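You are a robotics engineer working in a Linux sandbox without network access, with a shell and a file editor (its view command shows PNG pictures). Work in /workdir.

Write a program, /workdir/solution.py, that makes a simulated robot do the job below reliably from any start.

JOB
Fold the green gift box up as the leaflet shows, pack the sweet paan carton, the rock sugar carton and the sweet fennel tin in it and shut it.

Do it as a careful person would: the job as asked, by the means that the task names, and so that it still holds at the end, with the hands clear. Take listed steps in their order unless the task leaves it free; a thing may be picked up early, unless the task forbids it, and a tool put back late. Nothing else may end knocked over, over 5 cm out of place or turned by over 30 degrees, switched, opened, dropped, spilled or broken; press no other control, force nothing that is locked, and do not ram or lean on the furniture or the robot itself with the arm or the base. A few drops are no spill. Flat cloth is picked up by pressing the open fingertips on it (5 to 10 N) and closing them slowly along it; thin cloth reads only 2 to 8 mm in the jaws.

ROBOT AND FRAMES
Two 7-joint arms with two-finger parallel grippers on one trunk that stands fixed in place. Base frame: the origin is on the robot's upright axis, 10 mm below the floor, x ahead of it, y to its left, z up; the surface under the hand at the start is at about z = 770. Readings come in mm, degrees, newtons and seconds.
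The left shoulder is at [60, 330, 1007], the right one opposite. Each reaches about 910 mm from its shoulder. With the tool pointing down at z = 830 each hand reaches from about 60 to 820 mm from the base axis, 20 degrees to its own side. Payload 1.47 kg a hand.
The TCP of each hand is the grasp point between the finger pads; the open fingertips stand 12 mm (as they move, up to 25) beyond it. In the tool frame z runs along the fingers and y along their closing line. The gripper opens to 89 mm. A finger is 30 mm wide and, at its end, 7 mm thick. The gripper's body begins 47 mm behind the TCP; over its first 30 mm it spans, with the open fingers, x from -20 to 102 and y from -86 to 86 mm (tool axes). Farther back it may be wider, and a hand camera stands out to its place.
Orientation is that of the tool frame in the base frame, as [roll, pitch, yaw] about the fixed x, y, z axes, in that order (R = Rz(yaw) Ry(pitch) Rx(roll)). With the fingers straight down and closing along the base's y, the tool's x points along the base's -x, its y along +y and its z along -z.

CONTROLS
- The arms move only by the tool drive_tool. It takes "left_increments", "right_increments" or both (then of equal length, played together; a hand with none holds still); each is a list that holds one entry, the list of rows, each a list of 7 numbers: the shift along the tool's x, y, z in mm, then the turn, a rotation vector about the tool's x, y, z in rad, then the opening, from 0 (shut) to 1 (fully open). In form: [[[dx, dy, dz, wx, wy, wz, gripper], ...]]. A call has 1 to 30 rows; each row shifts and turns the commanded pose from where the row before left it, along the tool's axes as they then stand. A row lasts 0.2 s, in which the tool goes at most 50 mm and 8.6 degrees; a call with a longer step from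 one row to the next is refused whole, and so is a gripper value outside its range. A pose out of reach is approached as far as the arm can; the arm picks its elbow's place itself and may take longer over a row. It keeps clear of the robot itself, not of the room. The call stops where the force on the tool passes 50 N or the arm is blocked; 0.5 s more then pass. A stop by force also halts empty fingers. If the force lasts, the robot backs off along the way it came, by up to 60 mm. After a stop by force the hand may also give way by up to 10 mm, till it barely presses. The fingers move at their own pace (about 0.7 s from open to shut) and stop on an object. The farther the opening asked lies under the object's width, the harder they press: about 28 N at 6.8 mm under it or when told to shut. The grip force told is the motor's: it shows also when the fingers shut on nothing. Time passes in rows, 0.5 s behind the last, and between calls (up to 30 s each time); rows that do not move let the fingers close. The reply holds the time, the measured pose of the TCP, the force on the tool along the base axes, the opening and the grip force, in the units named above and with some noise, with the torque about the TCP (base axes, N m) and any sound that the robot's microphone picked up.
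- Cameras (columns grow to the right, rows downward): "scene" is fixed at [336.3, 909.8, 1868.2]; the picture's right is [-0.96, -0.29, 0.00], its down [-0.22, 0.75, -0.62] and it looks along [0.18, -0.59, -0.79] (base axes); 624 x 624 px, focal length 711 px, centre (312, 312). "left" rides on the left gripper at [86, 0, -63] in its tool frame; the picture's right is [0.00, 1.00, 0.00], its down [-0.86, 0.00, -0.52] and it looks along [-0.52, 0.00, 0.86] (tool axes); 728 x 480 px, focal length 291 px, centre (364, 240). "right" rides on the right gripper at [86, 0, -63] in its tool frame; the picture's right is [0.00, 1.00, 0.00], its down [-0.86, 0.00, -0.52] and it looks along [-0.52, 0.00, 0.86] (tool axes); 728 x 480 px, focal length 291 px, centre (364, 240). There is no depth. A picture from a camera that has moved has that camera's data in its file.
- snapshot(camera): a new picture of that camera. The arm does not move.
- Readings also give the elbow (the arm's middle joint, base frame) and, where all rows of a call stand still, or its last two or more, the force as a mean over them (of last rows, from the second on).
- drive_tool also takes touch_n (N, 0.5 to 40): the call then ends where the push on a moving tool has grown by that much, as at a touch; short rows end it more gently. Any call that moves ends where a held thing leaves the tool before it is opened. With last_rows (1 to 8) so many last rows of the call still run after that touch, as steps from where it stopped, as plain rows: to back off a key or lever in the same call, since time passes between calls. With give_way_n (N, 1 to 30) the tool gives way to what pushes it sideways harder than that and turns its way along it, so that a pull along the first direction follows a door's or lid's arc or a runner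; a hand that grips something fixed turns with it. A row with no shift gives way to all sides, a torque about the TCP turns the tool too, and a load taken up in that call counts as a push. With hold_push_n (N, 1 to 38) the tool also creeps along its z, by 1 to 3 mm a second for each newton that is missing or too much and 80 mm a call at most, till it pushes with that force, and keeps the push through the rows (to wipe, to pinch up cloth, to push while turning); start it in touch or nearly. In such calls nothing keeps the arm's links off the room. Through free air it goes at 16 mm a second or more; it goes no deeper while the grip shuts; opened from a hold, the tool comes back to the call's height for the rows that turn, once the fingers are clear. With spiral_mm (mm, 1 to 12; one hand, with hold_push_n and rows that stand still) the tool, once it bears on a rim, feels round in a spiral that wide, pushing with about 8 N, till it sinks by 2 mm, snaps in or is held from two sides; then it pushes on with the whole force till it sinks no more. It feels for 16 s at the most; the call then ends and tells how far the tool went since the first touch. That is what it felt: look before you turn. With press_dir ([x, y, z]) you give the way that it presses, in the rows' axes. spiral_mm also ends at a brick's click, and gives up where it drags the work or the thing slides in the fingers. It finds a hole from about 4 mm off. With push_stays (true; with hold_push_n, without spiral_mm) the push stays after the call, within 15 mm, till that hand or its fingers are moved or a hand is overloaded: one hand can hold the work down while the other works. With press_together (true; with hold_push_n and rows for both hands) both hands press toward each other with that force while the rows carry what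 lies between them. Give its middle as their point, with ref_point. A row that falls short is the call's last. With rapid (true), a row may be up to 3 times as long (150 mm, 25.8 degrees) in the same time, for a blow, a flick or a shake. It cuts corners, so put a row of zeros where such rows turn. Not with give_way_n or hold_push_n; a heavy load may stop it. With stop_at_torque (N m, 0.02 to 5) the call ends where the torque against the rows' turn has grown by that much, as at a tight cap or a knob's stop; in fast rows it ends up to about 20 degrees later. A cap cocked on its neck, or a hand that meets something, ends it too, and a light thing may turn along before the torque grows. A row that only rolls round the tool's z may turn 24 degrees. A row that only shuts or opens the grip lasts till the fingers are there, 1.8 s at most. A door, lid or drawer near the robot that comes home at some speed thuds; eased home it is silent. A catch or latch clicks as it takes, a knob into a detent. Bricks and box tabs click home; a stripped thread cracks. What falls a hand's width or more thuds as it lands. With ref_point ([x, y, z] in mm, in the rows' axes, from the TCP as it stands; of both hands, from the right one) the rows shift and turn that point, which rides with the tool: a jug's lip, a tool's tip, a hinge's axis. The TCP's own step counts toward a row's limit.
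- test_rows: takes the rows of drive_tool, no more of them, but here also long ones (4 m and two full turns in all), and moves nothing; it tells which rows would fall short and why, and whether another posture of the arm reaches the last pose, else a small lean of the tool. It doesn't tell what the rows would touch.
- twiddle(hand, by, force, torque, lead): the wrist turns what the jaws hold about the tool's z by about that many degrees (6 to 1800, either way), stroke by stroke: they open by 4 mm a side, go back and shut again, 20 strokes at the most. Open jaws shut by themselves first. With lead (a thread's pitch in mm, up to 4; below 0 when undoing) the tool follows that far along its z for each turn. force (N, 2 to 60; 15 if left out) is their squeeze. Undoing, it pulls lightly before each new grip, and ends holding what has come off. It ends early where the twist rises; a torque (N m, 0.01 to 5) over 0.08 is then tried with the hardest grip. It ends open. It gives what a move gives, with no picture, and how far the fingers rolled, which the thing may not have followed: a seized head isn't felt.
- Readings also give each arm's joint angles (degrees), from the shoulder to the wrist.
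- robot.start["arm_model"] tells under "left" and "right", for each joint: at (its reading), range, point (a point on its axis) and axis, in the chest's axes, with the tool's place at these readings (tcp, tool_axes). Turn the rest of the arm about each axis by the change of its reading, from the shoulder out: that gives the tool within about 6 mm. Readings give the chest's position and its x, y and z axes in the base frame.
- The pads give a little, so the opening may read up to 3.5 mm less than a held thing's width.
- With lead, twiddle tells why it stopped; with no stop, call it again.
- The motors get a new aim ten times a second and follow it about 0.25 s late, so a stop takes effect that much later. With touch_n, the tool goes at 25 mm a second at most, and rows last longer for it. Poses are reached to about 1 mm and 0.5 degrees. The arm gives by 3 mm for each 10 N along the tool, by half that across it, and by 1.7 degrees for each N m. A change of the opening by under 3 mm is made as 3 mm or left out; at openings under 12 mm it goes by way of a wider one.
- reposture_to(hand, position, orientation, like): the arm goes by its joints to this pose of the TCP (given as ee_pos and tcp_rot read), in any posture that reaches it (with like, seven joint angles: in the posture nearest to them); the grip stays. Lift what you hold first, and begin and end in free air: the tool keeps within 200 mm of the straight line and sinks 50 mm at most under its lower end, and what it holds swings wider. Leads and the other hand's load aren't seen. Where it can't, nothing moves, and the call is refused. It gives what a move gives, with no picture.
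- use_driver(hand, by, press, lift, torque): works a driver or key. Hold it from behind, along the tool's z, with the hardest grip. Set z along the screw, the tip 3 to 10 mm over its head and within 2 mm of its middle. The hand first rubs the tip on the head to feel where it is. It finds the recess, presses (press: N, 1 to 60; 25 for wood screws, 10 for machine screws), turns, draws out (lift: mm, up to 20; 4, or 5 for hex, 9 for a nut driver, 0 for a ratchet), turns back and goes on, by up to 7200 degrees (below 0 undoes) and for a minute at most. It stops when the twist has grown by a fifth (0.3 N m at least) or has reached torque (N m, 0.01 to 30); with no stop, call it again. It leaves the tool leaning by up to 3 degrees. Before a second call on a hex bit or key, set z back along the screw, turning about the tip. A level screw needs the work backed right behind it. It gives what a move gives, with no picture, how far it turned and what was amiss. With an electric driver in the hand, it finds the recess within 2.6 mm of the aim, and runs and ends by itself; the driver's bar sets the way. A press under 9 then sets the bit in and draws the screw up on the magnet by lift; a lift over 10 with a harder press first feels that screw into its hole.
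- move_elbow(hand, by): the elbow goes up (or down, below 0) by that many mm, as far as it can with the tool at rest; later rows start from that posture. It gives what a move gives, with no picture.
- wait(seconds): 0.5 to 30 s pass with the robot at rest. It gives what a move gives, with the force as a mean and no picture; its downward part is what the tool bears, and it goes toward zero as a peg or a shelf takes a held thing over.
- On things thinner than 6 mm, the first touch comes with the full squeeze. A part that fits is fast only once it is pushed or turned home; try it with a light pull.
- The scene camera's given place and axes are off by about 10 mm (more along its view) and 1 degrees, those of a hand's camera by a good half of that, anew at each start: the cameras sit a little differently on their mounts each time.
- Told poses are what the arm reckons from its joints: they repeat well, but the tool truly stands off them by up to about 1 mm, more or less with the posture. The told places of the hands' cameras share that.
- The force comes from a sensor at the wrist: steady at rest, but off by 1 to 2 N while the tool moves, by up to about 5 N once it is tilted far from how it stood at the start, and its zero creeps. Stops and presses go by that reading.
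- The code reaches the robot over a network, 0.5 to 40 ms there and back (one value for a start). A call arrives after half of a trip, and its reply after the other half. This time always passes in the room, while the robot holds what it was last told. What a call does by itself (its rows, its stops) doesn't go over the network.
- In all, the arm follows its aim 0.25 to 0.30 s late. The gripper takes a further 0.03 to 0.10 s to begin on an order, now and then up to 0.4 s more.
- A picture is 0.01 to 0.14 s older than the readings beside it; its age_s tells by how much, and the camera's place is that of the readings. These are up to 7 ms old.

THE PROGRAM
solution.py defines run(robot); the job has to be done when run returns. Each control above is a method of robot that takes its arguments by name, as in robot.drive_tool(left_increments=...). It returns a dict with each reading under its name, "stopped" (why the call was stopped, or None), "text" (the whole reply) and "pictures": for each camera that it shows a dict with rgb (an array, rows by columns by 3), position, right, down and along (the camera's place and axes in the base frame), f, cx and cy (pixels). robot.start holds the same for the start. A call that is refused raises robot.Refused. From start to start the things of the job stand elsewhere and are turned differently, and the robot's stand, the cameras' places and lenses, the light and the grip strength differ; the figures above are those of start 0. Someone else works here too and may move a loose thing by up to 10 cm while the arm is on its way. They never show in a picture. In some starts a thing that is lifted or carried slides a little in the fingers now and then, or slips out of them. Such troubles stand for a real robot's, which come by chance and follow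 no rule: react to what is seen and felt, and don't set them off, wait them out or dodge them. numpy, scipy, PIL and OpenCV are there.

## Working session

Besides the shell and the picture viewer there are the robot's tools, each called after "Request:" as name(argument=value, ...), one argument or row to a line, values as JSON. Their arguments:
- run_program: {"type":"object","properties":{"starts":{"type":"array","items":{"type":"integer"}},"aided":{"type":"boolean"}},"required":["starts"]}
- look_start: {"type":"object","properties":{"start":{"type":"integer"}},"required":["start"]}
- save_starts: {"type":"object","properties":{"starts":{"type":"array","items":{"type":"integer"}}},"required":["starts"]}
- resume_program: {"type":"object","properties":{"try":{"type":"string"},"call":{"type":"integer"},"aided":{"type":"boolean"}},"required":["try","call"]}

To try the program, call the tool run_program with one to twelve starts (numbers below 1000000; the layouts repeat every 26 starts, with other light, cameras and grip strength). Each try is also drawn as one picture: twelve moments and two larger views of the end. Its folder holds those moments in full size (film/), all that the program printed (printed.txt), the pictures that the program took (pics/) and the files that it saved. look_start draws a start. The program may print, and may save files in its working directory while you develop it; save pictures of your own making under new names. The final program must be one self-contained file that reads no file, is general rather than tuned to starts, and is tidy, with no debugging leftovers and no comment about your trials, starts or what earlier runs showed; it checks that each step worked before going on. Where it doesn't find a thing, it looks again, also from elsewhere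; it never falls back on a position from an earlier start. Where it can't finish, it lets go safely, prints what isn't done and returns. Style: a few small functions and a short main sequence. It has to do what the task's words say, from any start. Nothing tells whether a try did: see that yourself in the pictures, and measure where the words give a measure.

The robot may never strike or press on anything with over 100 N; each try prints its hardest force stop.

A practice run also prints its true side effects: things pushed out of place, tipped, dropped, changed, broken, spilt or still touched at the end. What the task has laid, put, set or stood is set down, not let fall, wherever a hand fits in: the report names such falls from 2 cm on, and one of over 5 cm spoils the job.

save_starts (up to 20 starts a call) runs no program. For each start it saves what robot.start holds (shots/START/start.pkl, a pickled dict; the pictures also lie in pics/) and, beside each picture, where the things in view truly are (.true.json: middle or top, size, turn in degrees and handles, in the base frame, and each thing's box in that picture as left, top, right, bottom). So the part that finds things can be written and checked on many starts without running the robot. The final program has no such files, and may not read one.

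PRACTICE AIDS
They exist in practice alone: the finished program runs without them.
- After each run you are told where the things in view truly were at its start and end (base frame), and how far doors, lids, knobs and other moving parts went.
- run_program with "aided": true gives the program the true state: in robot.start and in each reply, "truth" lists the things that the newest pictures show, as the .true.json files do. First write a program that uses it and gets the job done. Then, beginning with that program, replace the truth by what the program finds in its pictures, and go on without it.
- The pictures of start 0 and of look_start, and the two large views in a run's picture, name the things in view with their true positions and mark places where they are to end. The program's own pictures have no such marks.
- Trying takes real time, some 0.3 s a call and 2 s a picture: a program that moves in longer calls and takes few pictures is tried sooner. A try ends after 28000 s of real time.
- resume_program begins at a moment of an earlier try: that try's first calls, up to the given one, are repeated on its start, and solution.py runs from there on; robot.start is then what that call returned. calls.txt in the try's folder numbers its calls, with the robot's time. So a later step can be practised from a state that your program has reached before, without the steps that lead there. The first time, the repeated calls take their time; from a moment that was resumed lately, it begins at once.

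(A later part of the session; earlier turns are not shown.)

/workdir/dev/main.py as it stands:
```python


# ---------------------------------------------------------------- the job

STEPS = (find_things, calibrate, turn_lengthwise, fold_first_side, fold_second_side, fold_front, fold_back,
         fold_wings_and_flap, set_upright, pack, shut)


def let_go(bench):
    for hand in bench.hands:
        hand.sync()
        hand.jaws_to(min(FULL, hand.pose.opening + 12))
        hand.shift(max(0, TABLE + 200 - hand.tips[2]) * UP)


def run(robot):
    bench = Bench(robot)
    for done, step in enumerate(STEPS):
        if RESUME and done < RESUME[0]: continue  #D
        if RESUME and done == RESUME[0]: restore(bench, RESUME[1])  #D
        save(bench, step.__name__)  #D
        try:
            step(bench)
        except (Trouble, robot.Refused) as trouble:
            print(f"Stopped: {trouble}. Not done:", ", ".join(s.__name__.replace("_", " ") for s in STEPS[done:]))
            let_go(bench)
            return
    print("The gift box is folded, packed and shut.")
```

```bash
cd /workdir && cat mk && wc -l dev/lib.py dev/eye.py dev/bench.py dev/job.py dev/main.py dev/dbg.py
```

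```text
#!/usr/bin/env python3
"""./mk : debug build; ./mk RUN STEP : build to resume RUN at STEP (prints call); ./mk final"""
import sys,pickle,glob,re,os
os.chdir('/workdir'); a=sys.argv[1:]; rd=lambda *n:''.join(open(f'dev/{k}.py').read() for k in n)
if a==['final']:
    s=''.join(l for l in rd('lib','eye','bench','job','main').splitlines(True) if not l.rstrip().endswith('#D'))
else:
    res=None
    if a:
        d=glob.glob(f'runs/{int(a[0]):03d}_*')[0]; f=open(glob.glob(d+'/**/states.pkl',recursive=True)[0],'rb')
        while (st:=pickle.load(f))[0]!=a[1]: pass
        steps=re.search(r'STEPS = \((.*?)\)',rd('main'),re.S)[1].replace(',',' ').split()
        res=(steps.index(a[1]) if a[1] in steps else 0,pickle.dumps(st).hex())
        print(d,'call',max(int(l.split()[0]) for l in open(d+'/calls.txt') if l.split()[0].isdigit() and float(l.split()[1])<=st[1]+.01))
    s=rd('lib','arms','dbg')+f'RESUME={res!r}\n'+rd('eye','bench','job','main',*a[2:])
open('solution.py','w').write(s); os.system('python3 -c "import solution"')
  213 dev/lib.py
  247 dev/eye.py
  114 dev/bench.py
  506 dev/job.py
   28 dev/main.py
   51 dev/dbg.py
 1159 total
```

```bash
cd /workdir && cat dev/lib.py dev/dbg.py
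```

```text
"""Folds the gift box, packs the three sweets in it and shuts it."""
from collections import namedtuple

import cv2
import numpy as np
from scipy.ndimage import map_coordinates
from scipy.optimize import least_squares
from scipy.spatial.transform import Rotation

UP = np.array([0.0, 0.0, 1.0])
FULL = 88.9        # widest opening of the jaws
THICK = 5.7        # a finger's thickness at its end
WRIST = 247.0      # from the TCP back to the wrist
TABLE = 770.0      # the table's rough height, till it is felt


class Trouble(Exception):
    """A step didn't work and can't be put right."""


# ---------------------------------------------------------------- geometry

def vec(*values):
    return np.array(values, float)


def unit(v):
    return np.asarray(v, float) / np.linalg.norm(v)


def sin(degrees):
    return np.sin(np.radians(degrees))


def cos(degrees):
    return np.cos(np.radians(degrees))


def wrap(degrees, period=360):
    return (degrees + period / 2) % period - period / 2


def toward(azimuth):
    return vec(cos(azimuth), sin(azimuth), 0)


def azimuth_of(v):
    return np.degrees(np.arctan2(v[1], v[0]))


def turn(axis, degrees):
    return Rotation.from_rotvec(np.radians(degrees) * np.asarray(axis, float)).as_matrix()


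def tool(camera, lean=0, to=0):
    """Fingers down, the camera at one azimuth, the wrist leaning to another."""
    return turn(toward(to + 90), lean) @ turn(UP, camera) @ np.diag([1.0, -1, -1])


def finger_length(opening):
    """How far the fingertips stand beyond the TCP."""
    return np.sqrt(55 ** 2 - (opening / 2 - 9) ** 2) - 29.9


class Pose(namedtuple("Pose", "place axes opening")):
    def moved(self, shift):
        return self._replace(place=self.place + shift)


def tips_at(point, axes, opening=0):
    """The pose that puts the middle between the fingertips at a point."""
    return Pose(point - axes[:, 2] * finger_length(opening), axes, opening)


def steps(a, b, stride, swing):
    """Poses from a to b, no more than stride (mm) and swing (degrees) apart."""
    spin = Rotation.from_matrix(a.axes.T @ b.axes).as_rotvec(degrees=True)
    count = max(1, int(np.ceil(max(np.linalg.norm(b.place - a.place) / stride, np.linalg.norm(spin) / swing))))
    return [Pose(a.place + (b.place - a.place) * t, a.axes @ turn(spin, t), a.opening + (b.opening - a.opening) * t)
            for t in np.arange(1, count + 1) / count]


def row(a, b):
    spin = Rotation.from_matrix(a.axes.T @ b.axes).as_rotvec()
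    return [float(v) for v in (*a.axes.T @ (b.place - a.place), *spin, np.clip(b.opening / FULL, 0, 1))]


# ---------------------------------------------------------------- the hands

class Hand:
    """One arm: keeps its commanded pose and moves it by position or by force."""

    def __init__(self, robot, name, readings):
        self.robot, self.name, self.readings = robot, name, readings
        self.side = 1 if name == "left" else -1
        self.model = {key: np.array(value, float) for key, value in readings["arm_model"][name].items()}
        self.chest = vec(*readings["chest position"])
        self.shoulder = self.chest + self.model["point"][0]
        self.aim, self.mate, self.clicks = self.pose, None, 0
        self.mount = np.zeros(6)    # how the camera sits off its told place: shift and turn

    def read(self, what):
        return np.array(self.readings[f"{self.name}_{what}"], float)

    @property
    def pose(self):
        axes = Rotation.from_euler("xyz", self.read("tcp_rot"), degrees=True).as_matrix()
        return Pose(self.read("ee_pos"), axes, min(FULL, float(self.read("width"))))

    @property
    def tips(self):
        place, axes, opening = self.pose
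        return place + axes[:, 2] * finger_length(opening)

    @property
    def force(self):
        return self.read("ft_force")

    def kinematics(self, joints):
        """The TCP, the tool's axes and the Jacobian at these joint angles."""
        axes, shift, points, spins = np.eye(3), self.chest, [], []
        for axis, point, change in zip(self.model["axis"], self.model["point"], joints - self.model["at"]):
            points.append(axes @ point + shift)
            spins.append(axes @ axis)
            axes = axes @ turn(unit(axis), change)
            shift = points[-1] - axes @ point
        tcp = axes @ self.model["tcp"] + shift
        return tcp, axes @ self.model["tool_axes"].T, np.hstack([np.cross(spins, tcp - points), spins]).T

    def posture(self, pose):
        """Joint angles that reach a pose with the elbow up."""
        heading = azimuth_of(pose.place - WRIST * pose.axes[:, 2] - self.shoulder)
        joints = vec(-self.side * heading, 20, 0, 100, 0, 50, self.side * wrap(azimuth_of(pose.axes[:, 0]) - heading))
        for _ in range(25):
            tcp, axes, jacobian = self.kinematics(joints)
            miss = np.r_[(pose.place - tcp) / 300, Rotation.from_matrix(pose.axes @ axes.T).as_rotvec()]
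            jacobian[:3] /= 300
            jacobian[:, 2] = 0
            change = np.degrees(jacobian.T @ np.linalg.solve(jacobian @ jacobian.T + 1e-3 * np.eye(6), miss))
            joints += change * 15 / max(15, abs(change).max())
        return joints

    def give(self, force):
        """How far the command has to lead the tool for it to push with this force."""
        levers = self.kinematics(self.read("joint angles"))[2][:3] / 1000
        return levers * vec(2.13, 1.13, 0, 0.76, 0, 2.1, 0) @ levers.T @ force + 0.24 * force

    def sync(self):
        self.aim = self.pose._replace(opening=self.aim.opening)

    def go(self, *poses, stride=35, swing=8, **options):
        """Passes through the poses; tells whether it got to the last."""
        path = [self.aim]
        for pose in poses:
            path += steps(path[-1], pose, stride, swing)
        for first in range(0, len(path) - 1, 30):
            part = path[first:first + 31]
            rows = [row(a, b) for a, b in zip(part, part[1:])]
            reply = self.robot.drive_tool(**{f"{self.name}_increments": [rows]}, **options)
            self.readings.update(reply)
            self.aim = part[-1]
            self.clicks += reply["text"].count("click")
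            remarks(reply)  #D
            if reply["stopped"] or "out of reach" in reply["text"]:
                self.sync()
                if reply["stopped"]:
                    self.mate.sync()
                return False
        return True

    def shift(self, by, **options):
        return self.go(self.aim.moved(by), **options)

    def wait(self, seconds):
        self.go(*[self.aim] * round(5 * seconds - 2))

    def reposture(self, pose):
        self.readings.update(self.robot.reposture_to(
            hand=self.name, position=pose.place.tolist(), like=self.posture(pose).tolist(),
            orientation=Rotation.from_matrix(pose.axes).as_euler("xyz", degrees=True).tolist()))
        self.sync()

    def press(self, force, tries=6):
        """Advances till the tool pushes with about this force; tells whether it does."""
        for _ in range(tries):
            self.go(self.aim._replace(place=self.pose.place + self.give(force)), stride=4)
            if -self.force @ force > 0.72 * force @ force:
                return True
        return False

    def ease_off(self, height=80):
        """Takes the push away and rises."""
        slack = self.aim._replace(place=self.pose.place)
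        self.go(slack, slack.moved(10 * UP), slack.moved(height * UP))

    def jaws_to(self, opening):
        """Opens or shuts the jaws on the spot; gives the width they come to."""
        self.go(*[self.aim._replace(opening=opening)] * 3)
        return self.pose.opening

    def hover(self, point, camera=15, lean=18, height=210):
        """Goes to where the camera overlooks a point, in the arm's usual posture."""
        pose = tips_at(point + height * UP + (18 - lean) * height / 70 * toward(camera) - 20 * toward(camera),
                       tool(camera, lean, camera + 180))
        span = (pose.place - WRIST * pose.axes[:, 2] - self.shoulder) * [1, 1, 0]
        pose = pose.moved(unit(span) * np.clip(np.linalg.norm(span), 300, 650) - span)
        if self.aim.axes[:, 0] @ pose.axes[:, 0] > -0.7:
            self.go(pose, pose, pose)
        if abs(self.posture(pose) - self.read("joint angles")).max() > 45:
            print('reposture', self.name, self.read("joint angles"))  #D
            self.reposture(pose)
            self.jaws_to(0)


np.set_printoptions(precision=1, suppress=True, linewidth=200)
import pickle
SEEN={}
def remarks(r):
    extra=[l for l in r['text'].split('\n') if l and not l.startswith(('time_s','left_','right_','chest','left joints','right joints','stops so far')) and 'changed by as much' not in l]
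    if extra: print('   !!',extra)
def tr(r,full=False):
    out=[]
    for t in r.get('truth',[]):
        if 'gift box' in t['name'] and 'inside' not in t['name']:
            n=t['name'].replace('green gift box','').strip() or 'BOX'
            n=n.replace('left ','L').replace('right ','R').replace('front ','F').replace('back ','B').replace('lid w','w').replace('lid f','f').replace('inner wall','in').replace('wall top','top')
            v=f"{n}:{round(t['now'])}" if 'now' in t else f"{[int(x) for x in t['centre']]} y{t['yaw']:.0f} t{t.get('tilt')}"
            if full or SEEN.get(n,n+':0')!=v: out.append(v)
            SEEN[n]=v
    return ' '.join(sorted(out))
def log(tag,*hands,full=False):
    r=hands[0].readings
    print(f"{r['time_s']:.0f}s",tag,*[f"{h.name[0]}{h.tips} F{h.force}"+(f" w{h.pose.opening}" if h.pose.opening else '') for h in hands],tr(r,full))
def thing(r,n): return next((t for t in r.get('truth',[]) if t['name']==n),None)
def setup(robot):
    readings=dict(robot.start)
    for k,v in pickle.loads(bytes.fromhex(ARMS)).items(): readings.setdefault(k,v)
    hands=[Hand(robot,n,readings) for n in ('left','right')]
    hands[0].mate,hands[1].mate=hands[::-1]
    for h in hands:
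        if np.linalg.norm(h.force)>2: h.aim=h.aim.moved(-h.give(h.force))
    tr(readings)
    return hands
KEPT=[]
def keep(view,picture):
    view.no=len(KEPT); KEPT.append(dict(hand=view.hand.name,position=picture['position'],opening=view.hand.pose.opening))
def report(th,views,share,slack=()):
    r=views[0].hand.readings; t=thing(r,'green gift box' if th.name=='gift box' else th.name)
    e=f"err{th.centre[:2]-t['centre'][:2]} {wrap(th.yaw-t['yaw'],180):.1f}" if t else ''
    so=[int(th.sticks_out(v)) for v in views] if th.name=='gift box' else ''
    print(f"{r['time_s']:.0f}s SEE",th.name[:10],f"{share:.2f}",so,th.centre,f"{th.yaw:.1f}",e,*[''.join(w[0] for w in k.split())+str(round(th.state[k])) for k in slack if 'ear' not in k],'|',tr(r))
    if hasattr(views[0].hand.robot,'snapshot'):
        with open('looks.pkl','ab') as f: pickle.dump((th.name,dict(th.state),getattr(th,'on_its_back',0),[(KEPT[v.no],v.hand.mount) for v in views],r.get('truth'),r['time_s']),f)
def save(bench,tag):
    b=bench; t=b.left.readings['time_s']; print(f'== {tag} {t}')
    with open('states.pkl','ab') as f: pickle.dump((tag,t,dict(b.box.state),b.box.on_its_back,dict(b.board.state),[dict(i.state) for i in b.sweets],b.edge,[h.mount for h in b.hands]),f)
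def restore(bench,data):
    b=bench; tag,t,b.box.state,b.box.on_its_back,b.board.state,it,b.edge,(b.left.mount,b.right.mount)=pickle.loads(bytes.fromhex(data))
    for i,st in zip(b.sweets,it): i.state=st
def resumed(robot):
    b=Bench(robot); restore(b,RESUME[1])
    for h in b.hands:
        if np.linalg.norm(h.force)>3: h.aim=h.aim.moved(-h.give(h.force))
    return b,b.left,b.right,b.box
```

```bash
cd /workdir && cat dev/eye.py dev/bench.py dev/main.py
```

```text
# ---------------------------------------------------------------- seeing

CELL = 4.0
PLAN = np.stack(np.meshgrid(np.arange(-200, 1200, CELL), np.arange(-600, 950, CELL)), -1)
Colour = namedtuple("Colour", "hue spread saturation")
GREEN, TAN = Colour(142, 42, 0.18), Colour(28, 32, 0.08)
PINK, BLUE, ORANGE = Colour(338, 26, 0.16), Colour(214, 22, 0.3), Colour(31, 16, 0.42)


def at_height(points, z):
    points = np.asarray(points, float)
    return np.concatenate([points, np.full_like(points[..., :1], z)], -1)


def sample(image, pixels):
    return map_coordinates(image.astype(np.float32), [pixels[..., 1], pixels[..., 0]], order=1)


def painted(polygons, shape):
    image = np.zeros(shape[:2], np.uint8)
    for polygon in polygons:
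        cv2.fillPoly(image, [np.round(polygon).astype(np.int32)], 1)
    return image


def grown(mask, by):
    return cv2.dilate(mask.astype(np.uint8), np.ones((2 * by + 1, 2 * by + 1), np.uint8))


class View:
    """A picture from a hand's camera."""

    def __init__(self, hand, picture=None):
        picture = picture or hand.robot.snapshot(camera=hand.name)["pictures"][hand.name]
        self.hand, self.place = hand, vec(*picture["position"])
        self.axes = np.array([picture[key] for key in ("right", "down", "along")], float).T
        self.focal, self.middle = picture["f"], vec(picture["cx"], picture["cy"]) - 0.5
        rgb = cv2.GaussianBlur(np.asarray(picture["rgb"], np.float32) / 255, (0, 0), 0.8)
        white = np.median(rgb[rgb.min(2) >= np.percentile(rgb.min(2), 80)], 0)
        self.hsv = cv2.cvtColor(rgb / white, cv2.COLOR_RGB2HSV)
        down, right = (np.indices(rgb.shape[:2]) - self.middle[::-1, None, None]) / self.focal
        self.clear = (down < 0.12) | (abs(right) > hand.pose.opening / 200 + down - 0.03)
        keep(self, picture)  #D

    def project(self, points):
        mount = self.hand.mount
        local = ((points - self.place) @ self.axes - mount[:3]) @ turn(mount[3:], 1)
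        return self.focal * local[..., :2] / np.maximum(local[..., 2:], 20) + self.middle

    def mask(self, colour):
        hue, saturation, value = self.hsv.transpose(2, 0, 1)
        return (abs(wrap(hue - colour.hue)) < colour.spread) & (saturation > colour.saturation) & (value > 0.08)

    def patterned(self):
        shade = np.log(self.hsv[..., 2] + 0.2)
        return cv2.medianBlur((np.hypot(*np.gradient(shade)) > 0.025).astype(np.uint8), 21) > 0

    def plan(self, mask, z):
        """A mask as seen from straight above: 1 where it is set, -1 where not, 0 where unseen."""
        return sample((2.0 * mask - 1) * self.clear, self.project(at_height(PLAN, z)))


class Thing:
    """Something of known shape and colour, placed by matching its outline to pictures."""

    def __init__(self, name, colour):
        self.name, self.colour = name, colour
        self.state = {"x": 0.0, "y": 0.0, "z": 0.0, "yaw": 0.0}

    @property
    def centre(self):
        return vec(*(self.state[key] for key in "xyz"))

    @property
    def yaw(self):
        return self.state["yaw"]

    def point(self, x, y, z=0):
        return self.centre + turn(UP, self.yaw) @ vec(x, y, z)

    def mask(self, view):
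        return view.mask(self.colour)

    def search(self, views, zone=True):
        """Takes the best matching place in a zone of the plan; gives the match, 1 at best."""
        self.state.update(x=0, y=0, yaw=0)
        faces = self.faces(self.centre + 1000 * UP)
        plan = np.clip(sum(view.plan(self.mask(view), faces[0][0, 2]) for view in views), -1, 1) * zone
        half = int(max(np.hypot(*face[:, :2].T).max() for face in faces) / CELL) + 5
        matches = []
        for yaw in range(0, 360, 6):
            shape = painted([(face @ turn(UP, -yaw))[:, :2] / CELL + half for face in faces], (2 * half + 1,) * 2)
            rim = grown(shape, 4) - grown(shape, 1)
            template = (0.6 * shape / shape.sum() - 0.4 * rim / rim.sum()).astype(np.float32)
            _, match, _, (column, line) = cv2.minMaxLoc(cv2.matchTemplate(plan, template, cv2.TM_CCORR))
            matches.append((match, *PLAN[line + half, column + half], yaw))
        match, x, y, yaw = max(matches)
        self.state.update(x=x, y=y, yaw=yaw)
        return match

    def edge_pixels(self, view):
        """Points along all edges of all faces in a picture, and the normals there."""
        faces = self.faces(view.place)
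        first = view.project(np.vstack(faces))
        span = view.project(np.vstack([np.roll(face, 1, 0) for face in faces])) - first
        normals = span[:, ::-1] * [1, -1] / (np.hypot(*span.T)[:, None] + 1e-9)
        pixels = first[:, None] + np.linspace(0.1, 0.9, 9)[:, None] * span[:, None]
        return pixels.reshape(-1, 2), normals.repeat(9, 0)

    def silhouette(self, view):
        return painted([view.project(face) for face in self.faces(view.place)], view.clear.shape)

    def sightings(self, view, reach):
        """Where the picture shows the outline, within so many pixels of where it is expected."""
        pixels, normals = self.edge_pixels(view)
        shape = 1 - grown(1 - grown(self.silhouette(view), 2), 2)
        outward = sample(shape, pixels - 3 * normals) - sample(shape, pixels + 3 * normals)
        normals = normals * np.sign(outward)[:, None]
        lines = pixels[:, None] + np.arange(0.5 - reach, reach)[:, None] * normals[:, None]
        inside = sample(self.mask(view), lines)
        expected = (abs(outward) > 0.9) & (sample(view.clear, lines).min(1) > 0.9)
        seen = expected & (inside[:, 0] > 0.5) & (inside[:, -1] < 0.5)
        found = pixels + (inside.sum(1) - reach)[:, None] * normals
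        return seen, found[seen], normals[seen], expected.sum()

    def fit(self, views, slack, hands=()):
        """Adjusts the values named in slack, and these hands' camera mounts; gives the share of outline seen."""
        before = np.r_[[self.state[key] for key in slack], [v for hand in hands for v in hand.mount], 0]
        spread = np.r_[list(slack.values()), [5, 5, 5, 0.6, 0.6, 0.6] * len(hands), 0.5]

        def misses(change):
            values = before + change * spread
            self.state.update(zip(slack, values))
            for hand, mount in zip(hands, values[len(slack):-1].reshape(-1, 6)):
                hand.mount = mount
            gaps = np.concatenate([((self.edge_pixels(view)[0][seen] - found) * normals).sum(1) + values[-1]
                                   for view, (seen, found, normals, _) in zip(views, sighted)])
            return np.r_[0.5 * gaps / (1 + (6 * gaps / reach) ** 2) ** 0.3, change]

        change = np.zeros(len(before))
        for reach in (16, 10, 6, 4):
            sighted = [self.sightings(view, reach) for view in views]
            change = least_squares(misses, change, max_nfev=5).x
            misses(change)
        self.bleed = change[-1] * 0.5; self.rms = np.std(misses(change)) * 2  #D
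        return sum(s[0].sum() for s in sighted) / max(20, sum(s[3] for s in sighted))


class Block(Thing):
    """An upright prism: a carton, the tin or the board."""

    def __init__(self, name, colour, outline, height):
        super().__init__(name, colour)
        self.outline, self.height = outline, height

    def faces(self, eye):
        top = np.array([self.point(x, y, self.height) for x, y in self.outline])
        foot = top - self.height * UP
        return [top] + [np.array([top[i - 1], top[i], foot[i], foot[i - 1]]) for i in range(len(top))]


class Board(Block):
    def mask(self, view):
        return view.mask(TAN) | view.mask(PINK) | view.mask(BLUE)


def mirrored(*half):
    return [*half, *[(-x, y) for x, y in half[::-1]]]


def panels():
    """The blank: each panel's parent, the way it points, its crease's distance from the middle, its outline."""
    table = {
        "base": (None, 0, 0, mirrored((81.5, -71.5), (81.5, 71.5))),
        "front": ("base", -90, 71.5, mirrored((81.5, -71.5), (81.5, -120.6))),
        "top": ("front", -90, 120.6, mirrored((81.5, -120.6), (81.5, -127.3))),
        "inner": ("top", -90, 127.3, mirrored((78, -127.3), (78, -173.5), (60, -173.5), (60, -176.5),
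                                              (28, -176.5), (28, -173.5))),
        "back": ("base", 90, 71.5, mirrored((81.5, 71.5), (81.5, 120.6))),
        "lid": ("back", 90, 120.6, mirrored((77, 120.6), (77, 253.7))),
        "flap": ("lid", 90, 253.7, mirrored((71.5, 253.7), (61, 294.3))),
    }
    for name, sign in (("right", 1), ("left", -1)):
        side, azimuth = f"{name} side", 90 - 90 * sign
        for panel, *hinge, outline in (
                (side, "base", azimuth, 81.5, [(81.5, -68.2), (130.5, -68.2), (130.5, 68.2), (81.5, 68.2)]),
                (f"{name} back ear", side, 90, 68.2, [(84, 68.2), (129, 68.2), (129, 105), (119, 124), (84, 124)]),
                (f"{name} front ear", side, -90, 68.2, [(84, -68.2), (129, -68.2), (129, -108), (119, -127), (84, -127)]),
                (f"{name} wing", "lid", azimuth, 77, [(77, 127), (102, 141), (117, 172), (117, 231), (77, 248)])):
            table[panel] = (*hinge, [(sign * x, y) for x, y in outline])
    return table


class Box(Thing):
    """The gift box. Its frame: the base's middle on the table, y toward the lid."""

    PANELS = panels()

    def __init__(self):
        super().__init__("gift box", GREEN)
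        self.state.update(dict.fromkeys(self.PANELS, 0.0))
        self.on_its_back = False

    def faces(self, eye):
        frames = {}
        for name, (parent, azimuth, distance, _) in self.PANELS.items():
            axes, shift = frames.get(parent, (np.eye(3), np.zeros(3)))
            bend, pivot = turn(toward(azimuth - 90), self.state[name]), distance * toward(azimuth)
            frames[name] = axes @ bend, shift + axes @ (pivot - bend @ pivot)
        flat_axes, flat_shift = frames["back" if self.on_its_back else "base"]
        to_world, faces = turn(UP, self.yaw) @ flat_axes.T, []
        for name, (axes, shift) in frames.items():
            face = (at_height(self.PANELS[name][3], 0) @ axes.T + shift - flat_shift) @ to_world.T
            face, normal = face + self.centre + 1.5 * UP, to_world @ axes[:, 2]
            faces.append(face + 1.5 * np.sign((eye - face[0]) @ normal) * normal)
        return faces

    def sticks_out(self, view):
        """The largest piece of card (mm2) that a picture shows outside the expected outline."""
        shape, card = self.silhouette(view), self.mask(view).astype(np.uint8)
        pieces = cv2.connectedComponents(card)[1]
        outside = np.isin(pieces, pieces[(shape & card) > 0]) & (grown(shape, 5) == 0) & (grown(shape, 30) > 0)
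        areas = np.bincount(cv2.connectedComponents((outside & view.clear).astype(np.uint8))[1].ravel())[1:]
        return areas.max(initial=0) * ((self.centre - view.place) @ view.axes[:, 2] / view.focal) ** 2

    def locate(self, views):
        """Finds the box, folded as expected; tells whether the pictures agree with that."""
        expected = dict(self.state)
        slack = {name: 4 for name in self.PANELS if self.state[name] > 10 or name in ("back", "lid")}
        for anywhere in (False, True):
            if anywhere:
                self.search(views)
            share = self.fit(views, {"x": 20, "y": 20, "yaw": 8, **slack})
            report(self, views, share, slack)  #D
            if share > 0.7:
                return max(map(self.sticks_out, views)) < 400
            self.state.update(expected)
        return False


def near_edge(views, z):
    """Where the patterned cloth ends toward the robot: the line's normal and distance."""
    zone = (PLAN[..., 0] < 650) & (abs(PLAN[..., 1] - 200) < 400)
    cloth = sum(view.plan(view.patterned() | view.mask(GREEN), z) for view in views)[zone]
    lines = [(toward(azimuth), distance) for azimuth in range(-20, 21, 2) for distance in range(150, 560, 5)]
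    return max(lines, key=lambda line: cloth[PLAN[zone] @ line[0][:2] > line[1]].sum())


# ---------------------------------------------------------------- the work place

# What a step asks of the box's place, as points in the box's frame: where the two wrists go, what has to lie
# over the table, and the rectangle (half width, front, back) that has to keep off the board.
Needs = namedtuple("Needs", "left right borne room")
Spot = namedtuple("Spot", "strain x y yaw")


class Bench:
    """The two hands and what is known of the things on the table."""

    def __init__(self, robot):
        readings = dict(robot.start)
        for k, v in pickle.loads(bytes.fromhex(ARMS)).items(): readings.setdefault(k, v)  #D
        self.left, self.right = self.hands = [Hand(robot, name, readings) for name in ("left", "right")]
        self.left.mate, self.right.mate = self.right, self.left
        self.box, self.edge = Box(), None
        self.board = Board("sweets board", TAN, mirrored((100, -80), (100, 80)), 8)
        self.sweets = [Block("sweet paan carton", PINK, mirrored((45, -23), (45, 23)), 21),
                       Block("rock sugar carton", BLUE, mirrored((21, -29), (21, 29)), 20),
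                       Block("sweet fennel tin", ORANGE, [27 * toward(a)[:2] for a in range(0, 360, 20)], 20)]

    def stand_by(self, hand, about=None, aside=190):
        about = self.box.centre if about is None else about
        hand.hover(about + vec(20, aside * hand.side, 0))

    def look(self, **expected):
        """Finds the box again, from other places if need be; tells whether it is folded as expected."""
        self.box.state.update(expected)
        about = self.box.point(0, 130 if self.box.on_its_back else 20)
        for shift, aside in ((0, 190), (70, 240), (-50, 300)):
            for hand in sorted(self.hands, key=lambda hand: hand.side * (hand.tips - about)[1]):
                self.stand_by(hand, about + vec(shift, 0, 0), aside)
            if self.box.locate([View(hand) for hand in self.hands]):
                return True
        return False

    def check(self, failure, **expected):
        if not self.look(**expected):
            raise Trouble(failure)

    def clearance(self, centres, yaw, room):
        """How far a rectangle in the box's frame keeps off the board."""
        rim = [self.board.point(x, y)[:2] for x in range(-100, 101, 50) for y in range(-80, 81, 40)]
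        x, y = np.moveaxis((rim - centres[..., None, :2]) @ turn(UP, yaw)[:2, :2], -1, 0)
        return np.max([abs(x) - room[0], room[1] - y, y - room[2]], 0).min(-1)

    def best_spot(self, needs, yaws):
        """The box's place and turn that suit a step best."""
        centres, (inward, distance), spots = PLAN[::2, ::2].reshape(-1, 2), self.edge, []
        for yaw in yaws:
            left, right, borne = (centres[:, None] + points @ turn(UP, -yaw)[:2, :2] for points in needs[:3])
            reach = np.linalg.norm(np.hstack([left - self.left.shoulder[:2], right - self.right.shoulder[:2]]), axis=2)
            lacks = [reach.max(1) - 670, 260 - reach.min(1), distance + 35 - (borne @ inward[:2]).min(1),
                     25 - self.clearance(centres, yaw, needs.room)]
            strain = (np.maximum(lacks, 0) ** 2).sum(0) + 0.005 * ((centres - [500, 170]) ** 2).sum(1)
            strain += 2 * abs(wrap(yaw - self.box.yaw)) + 5 * abs(yaw - np.mean(yaws))
            spots.append(Spot(strain.min(), *centres[strain.argmin()], yaw))
        print('spot', vec(*min(spots)))  #D
        return min(spots)


def find_things(bench):
    """Finds the blank, the board and the table's edge."""
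    box, board = bench.box, bench.board
    first = [View(hand, hand.robot.start["pictures"][hand.name]) for hand in bench.hands]
    for about in (vec(560, 80, TABLE), vec(640, 160, TABLE), vec(480, 0, TABLE), vec(560, 280, TABLE)):
        for hand in bench.hands:
            hand.hover(about + vec(0, 200 * hand.side, 0), height=280)
        views = [View(hand) for hand in bench.hands]
        box.state["z"] = TABLE
        if box.search(views) > 0.4 and box.fit(views, {"x": 30, "y": 30, "z": 10, "yaw": 10}, bench.hands) > 0.7:
            board.state["z"] = box.state["z"]
            report(box, views, 1)  #D
            if board.search(first + views) > 0.5:
                share = board.fit(views, {"x": 20, "y": 20, "yaw": 8})
                report(board, views, share)  #D
                bench.edge = near_edge(first + views, box.state["z"])
                print('edge', azimuth_of(bench.edge[0]), bench.edge[1])  #D
                return
        for hand in bench.hands:
            hand.mount = np.zeros(6)
    raise Trouble("the flat box or the sweets board isn't to be seen")


def calibrate(bench):
    """Feels the table's height through the blank and learns from its outline how the cameras sit."""
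    box, left = bench.box, bench.left
    bench.stand_by(bench.right, aside=330)
    over = tips_at(box.point(0, 40, 20), tool(15))
    left.go(over.moved(60 * UP), over)
    if left.shift(-40 * UP, stride=2, touch_n=4):
        raise Trouble("the table isn't felt where it is seen")
    left.press(-6 * UP)
    box.state["z"] = left.tips[2] - 3
    log('touch', left); print(thing(left.readings, 'green gift box'))  #D
    left.ease_off()
    for _ in range(3):
        views = []
        for camera in (-75, 15, 105):
            left.hover(box.point(0, 50), camera)
            views.append(View(left))
        bench.stand_by(left)
        bench.stand_by(bench.right, aside=130)
        views.append(View(bench.right))
        box.search(views)
        share = box.fit(views, {"x": 30, "y": 30, "yaw": 10}, bench.hands)
        report(box, views, share); print('mounts', left.mount, bench.right.mount, box.bleed, box.rms)  #D
        if share > 0.85:
            return
        bench.stand_by(bench.right, aside=330)
    raise Trouble("the pictures of the flat box don't agree")


# ---------------------------------------------------------------- the job

STEPS = (find_things, calibrate, turn_lengthwise, fold_first_side, fold_second_side, fold_front, fold_back,
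         fold_wings_and_flap, set_upright, pack, shut)


def let_go(bench):
    for hand in bench.hands:
        hand.sync()
        hand.jaws_to(min(FULL, hand.pose.opening + 12))
        hand.shift(max(0, TABLE + 200 - hand.tips[2]) * UP)


def run(robot):
    bench = Bench(robot)
    for done, step in enumerate(STEPS):
        if RESUME and done < RESUME[0]: continue  #D
        if RESUME and done == RESUME[0]: restore(bench, RESUME[1])  #D
        save(bench, step.__name__)  #D
        try:
            step(bench)
        except (Trouble, robot.Refused) as trouble:
            print(f"Stopped: {trouble}. Not done:", ", ".join(s.__name__.replace("_", " ") for s in STEPS[done:]))
            let_go(bench)
            return
    print("The gift box is folded, packed and shut.")
```

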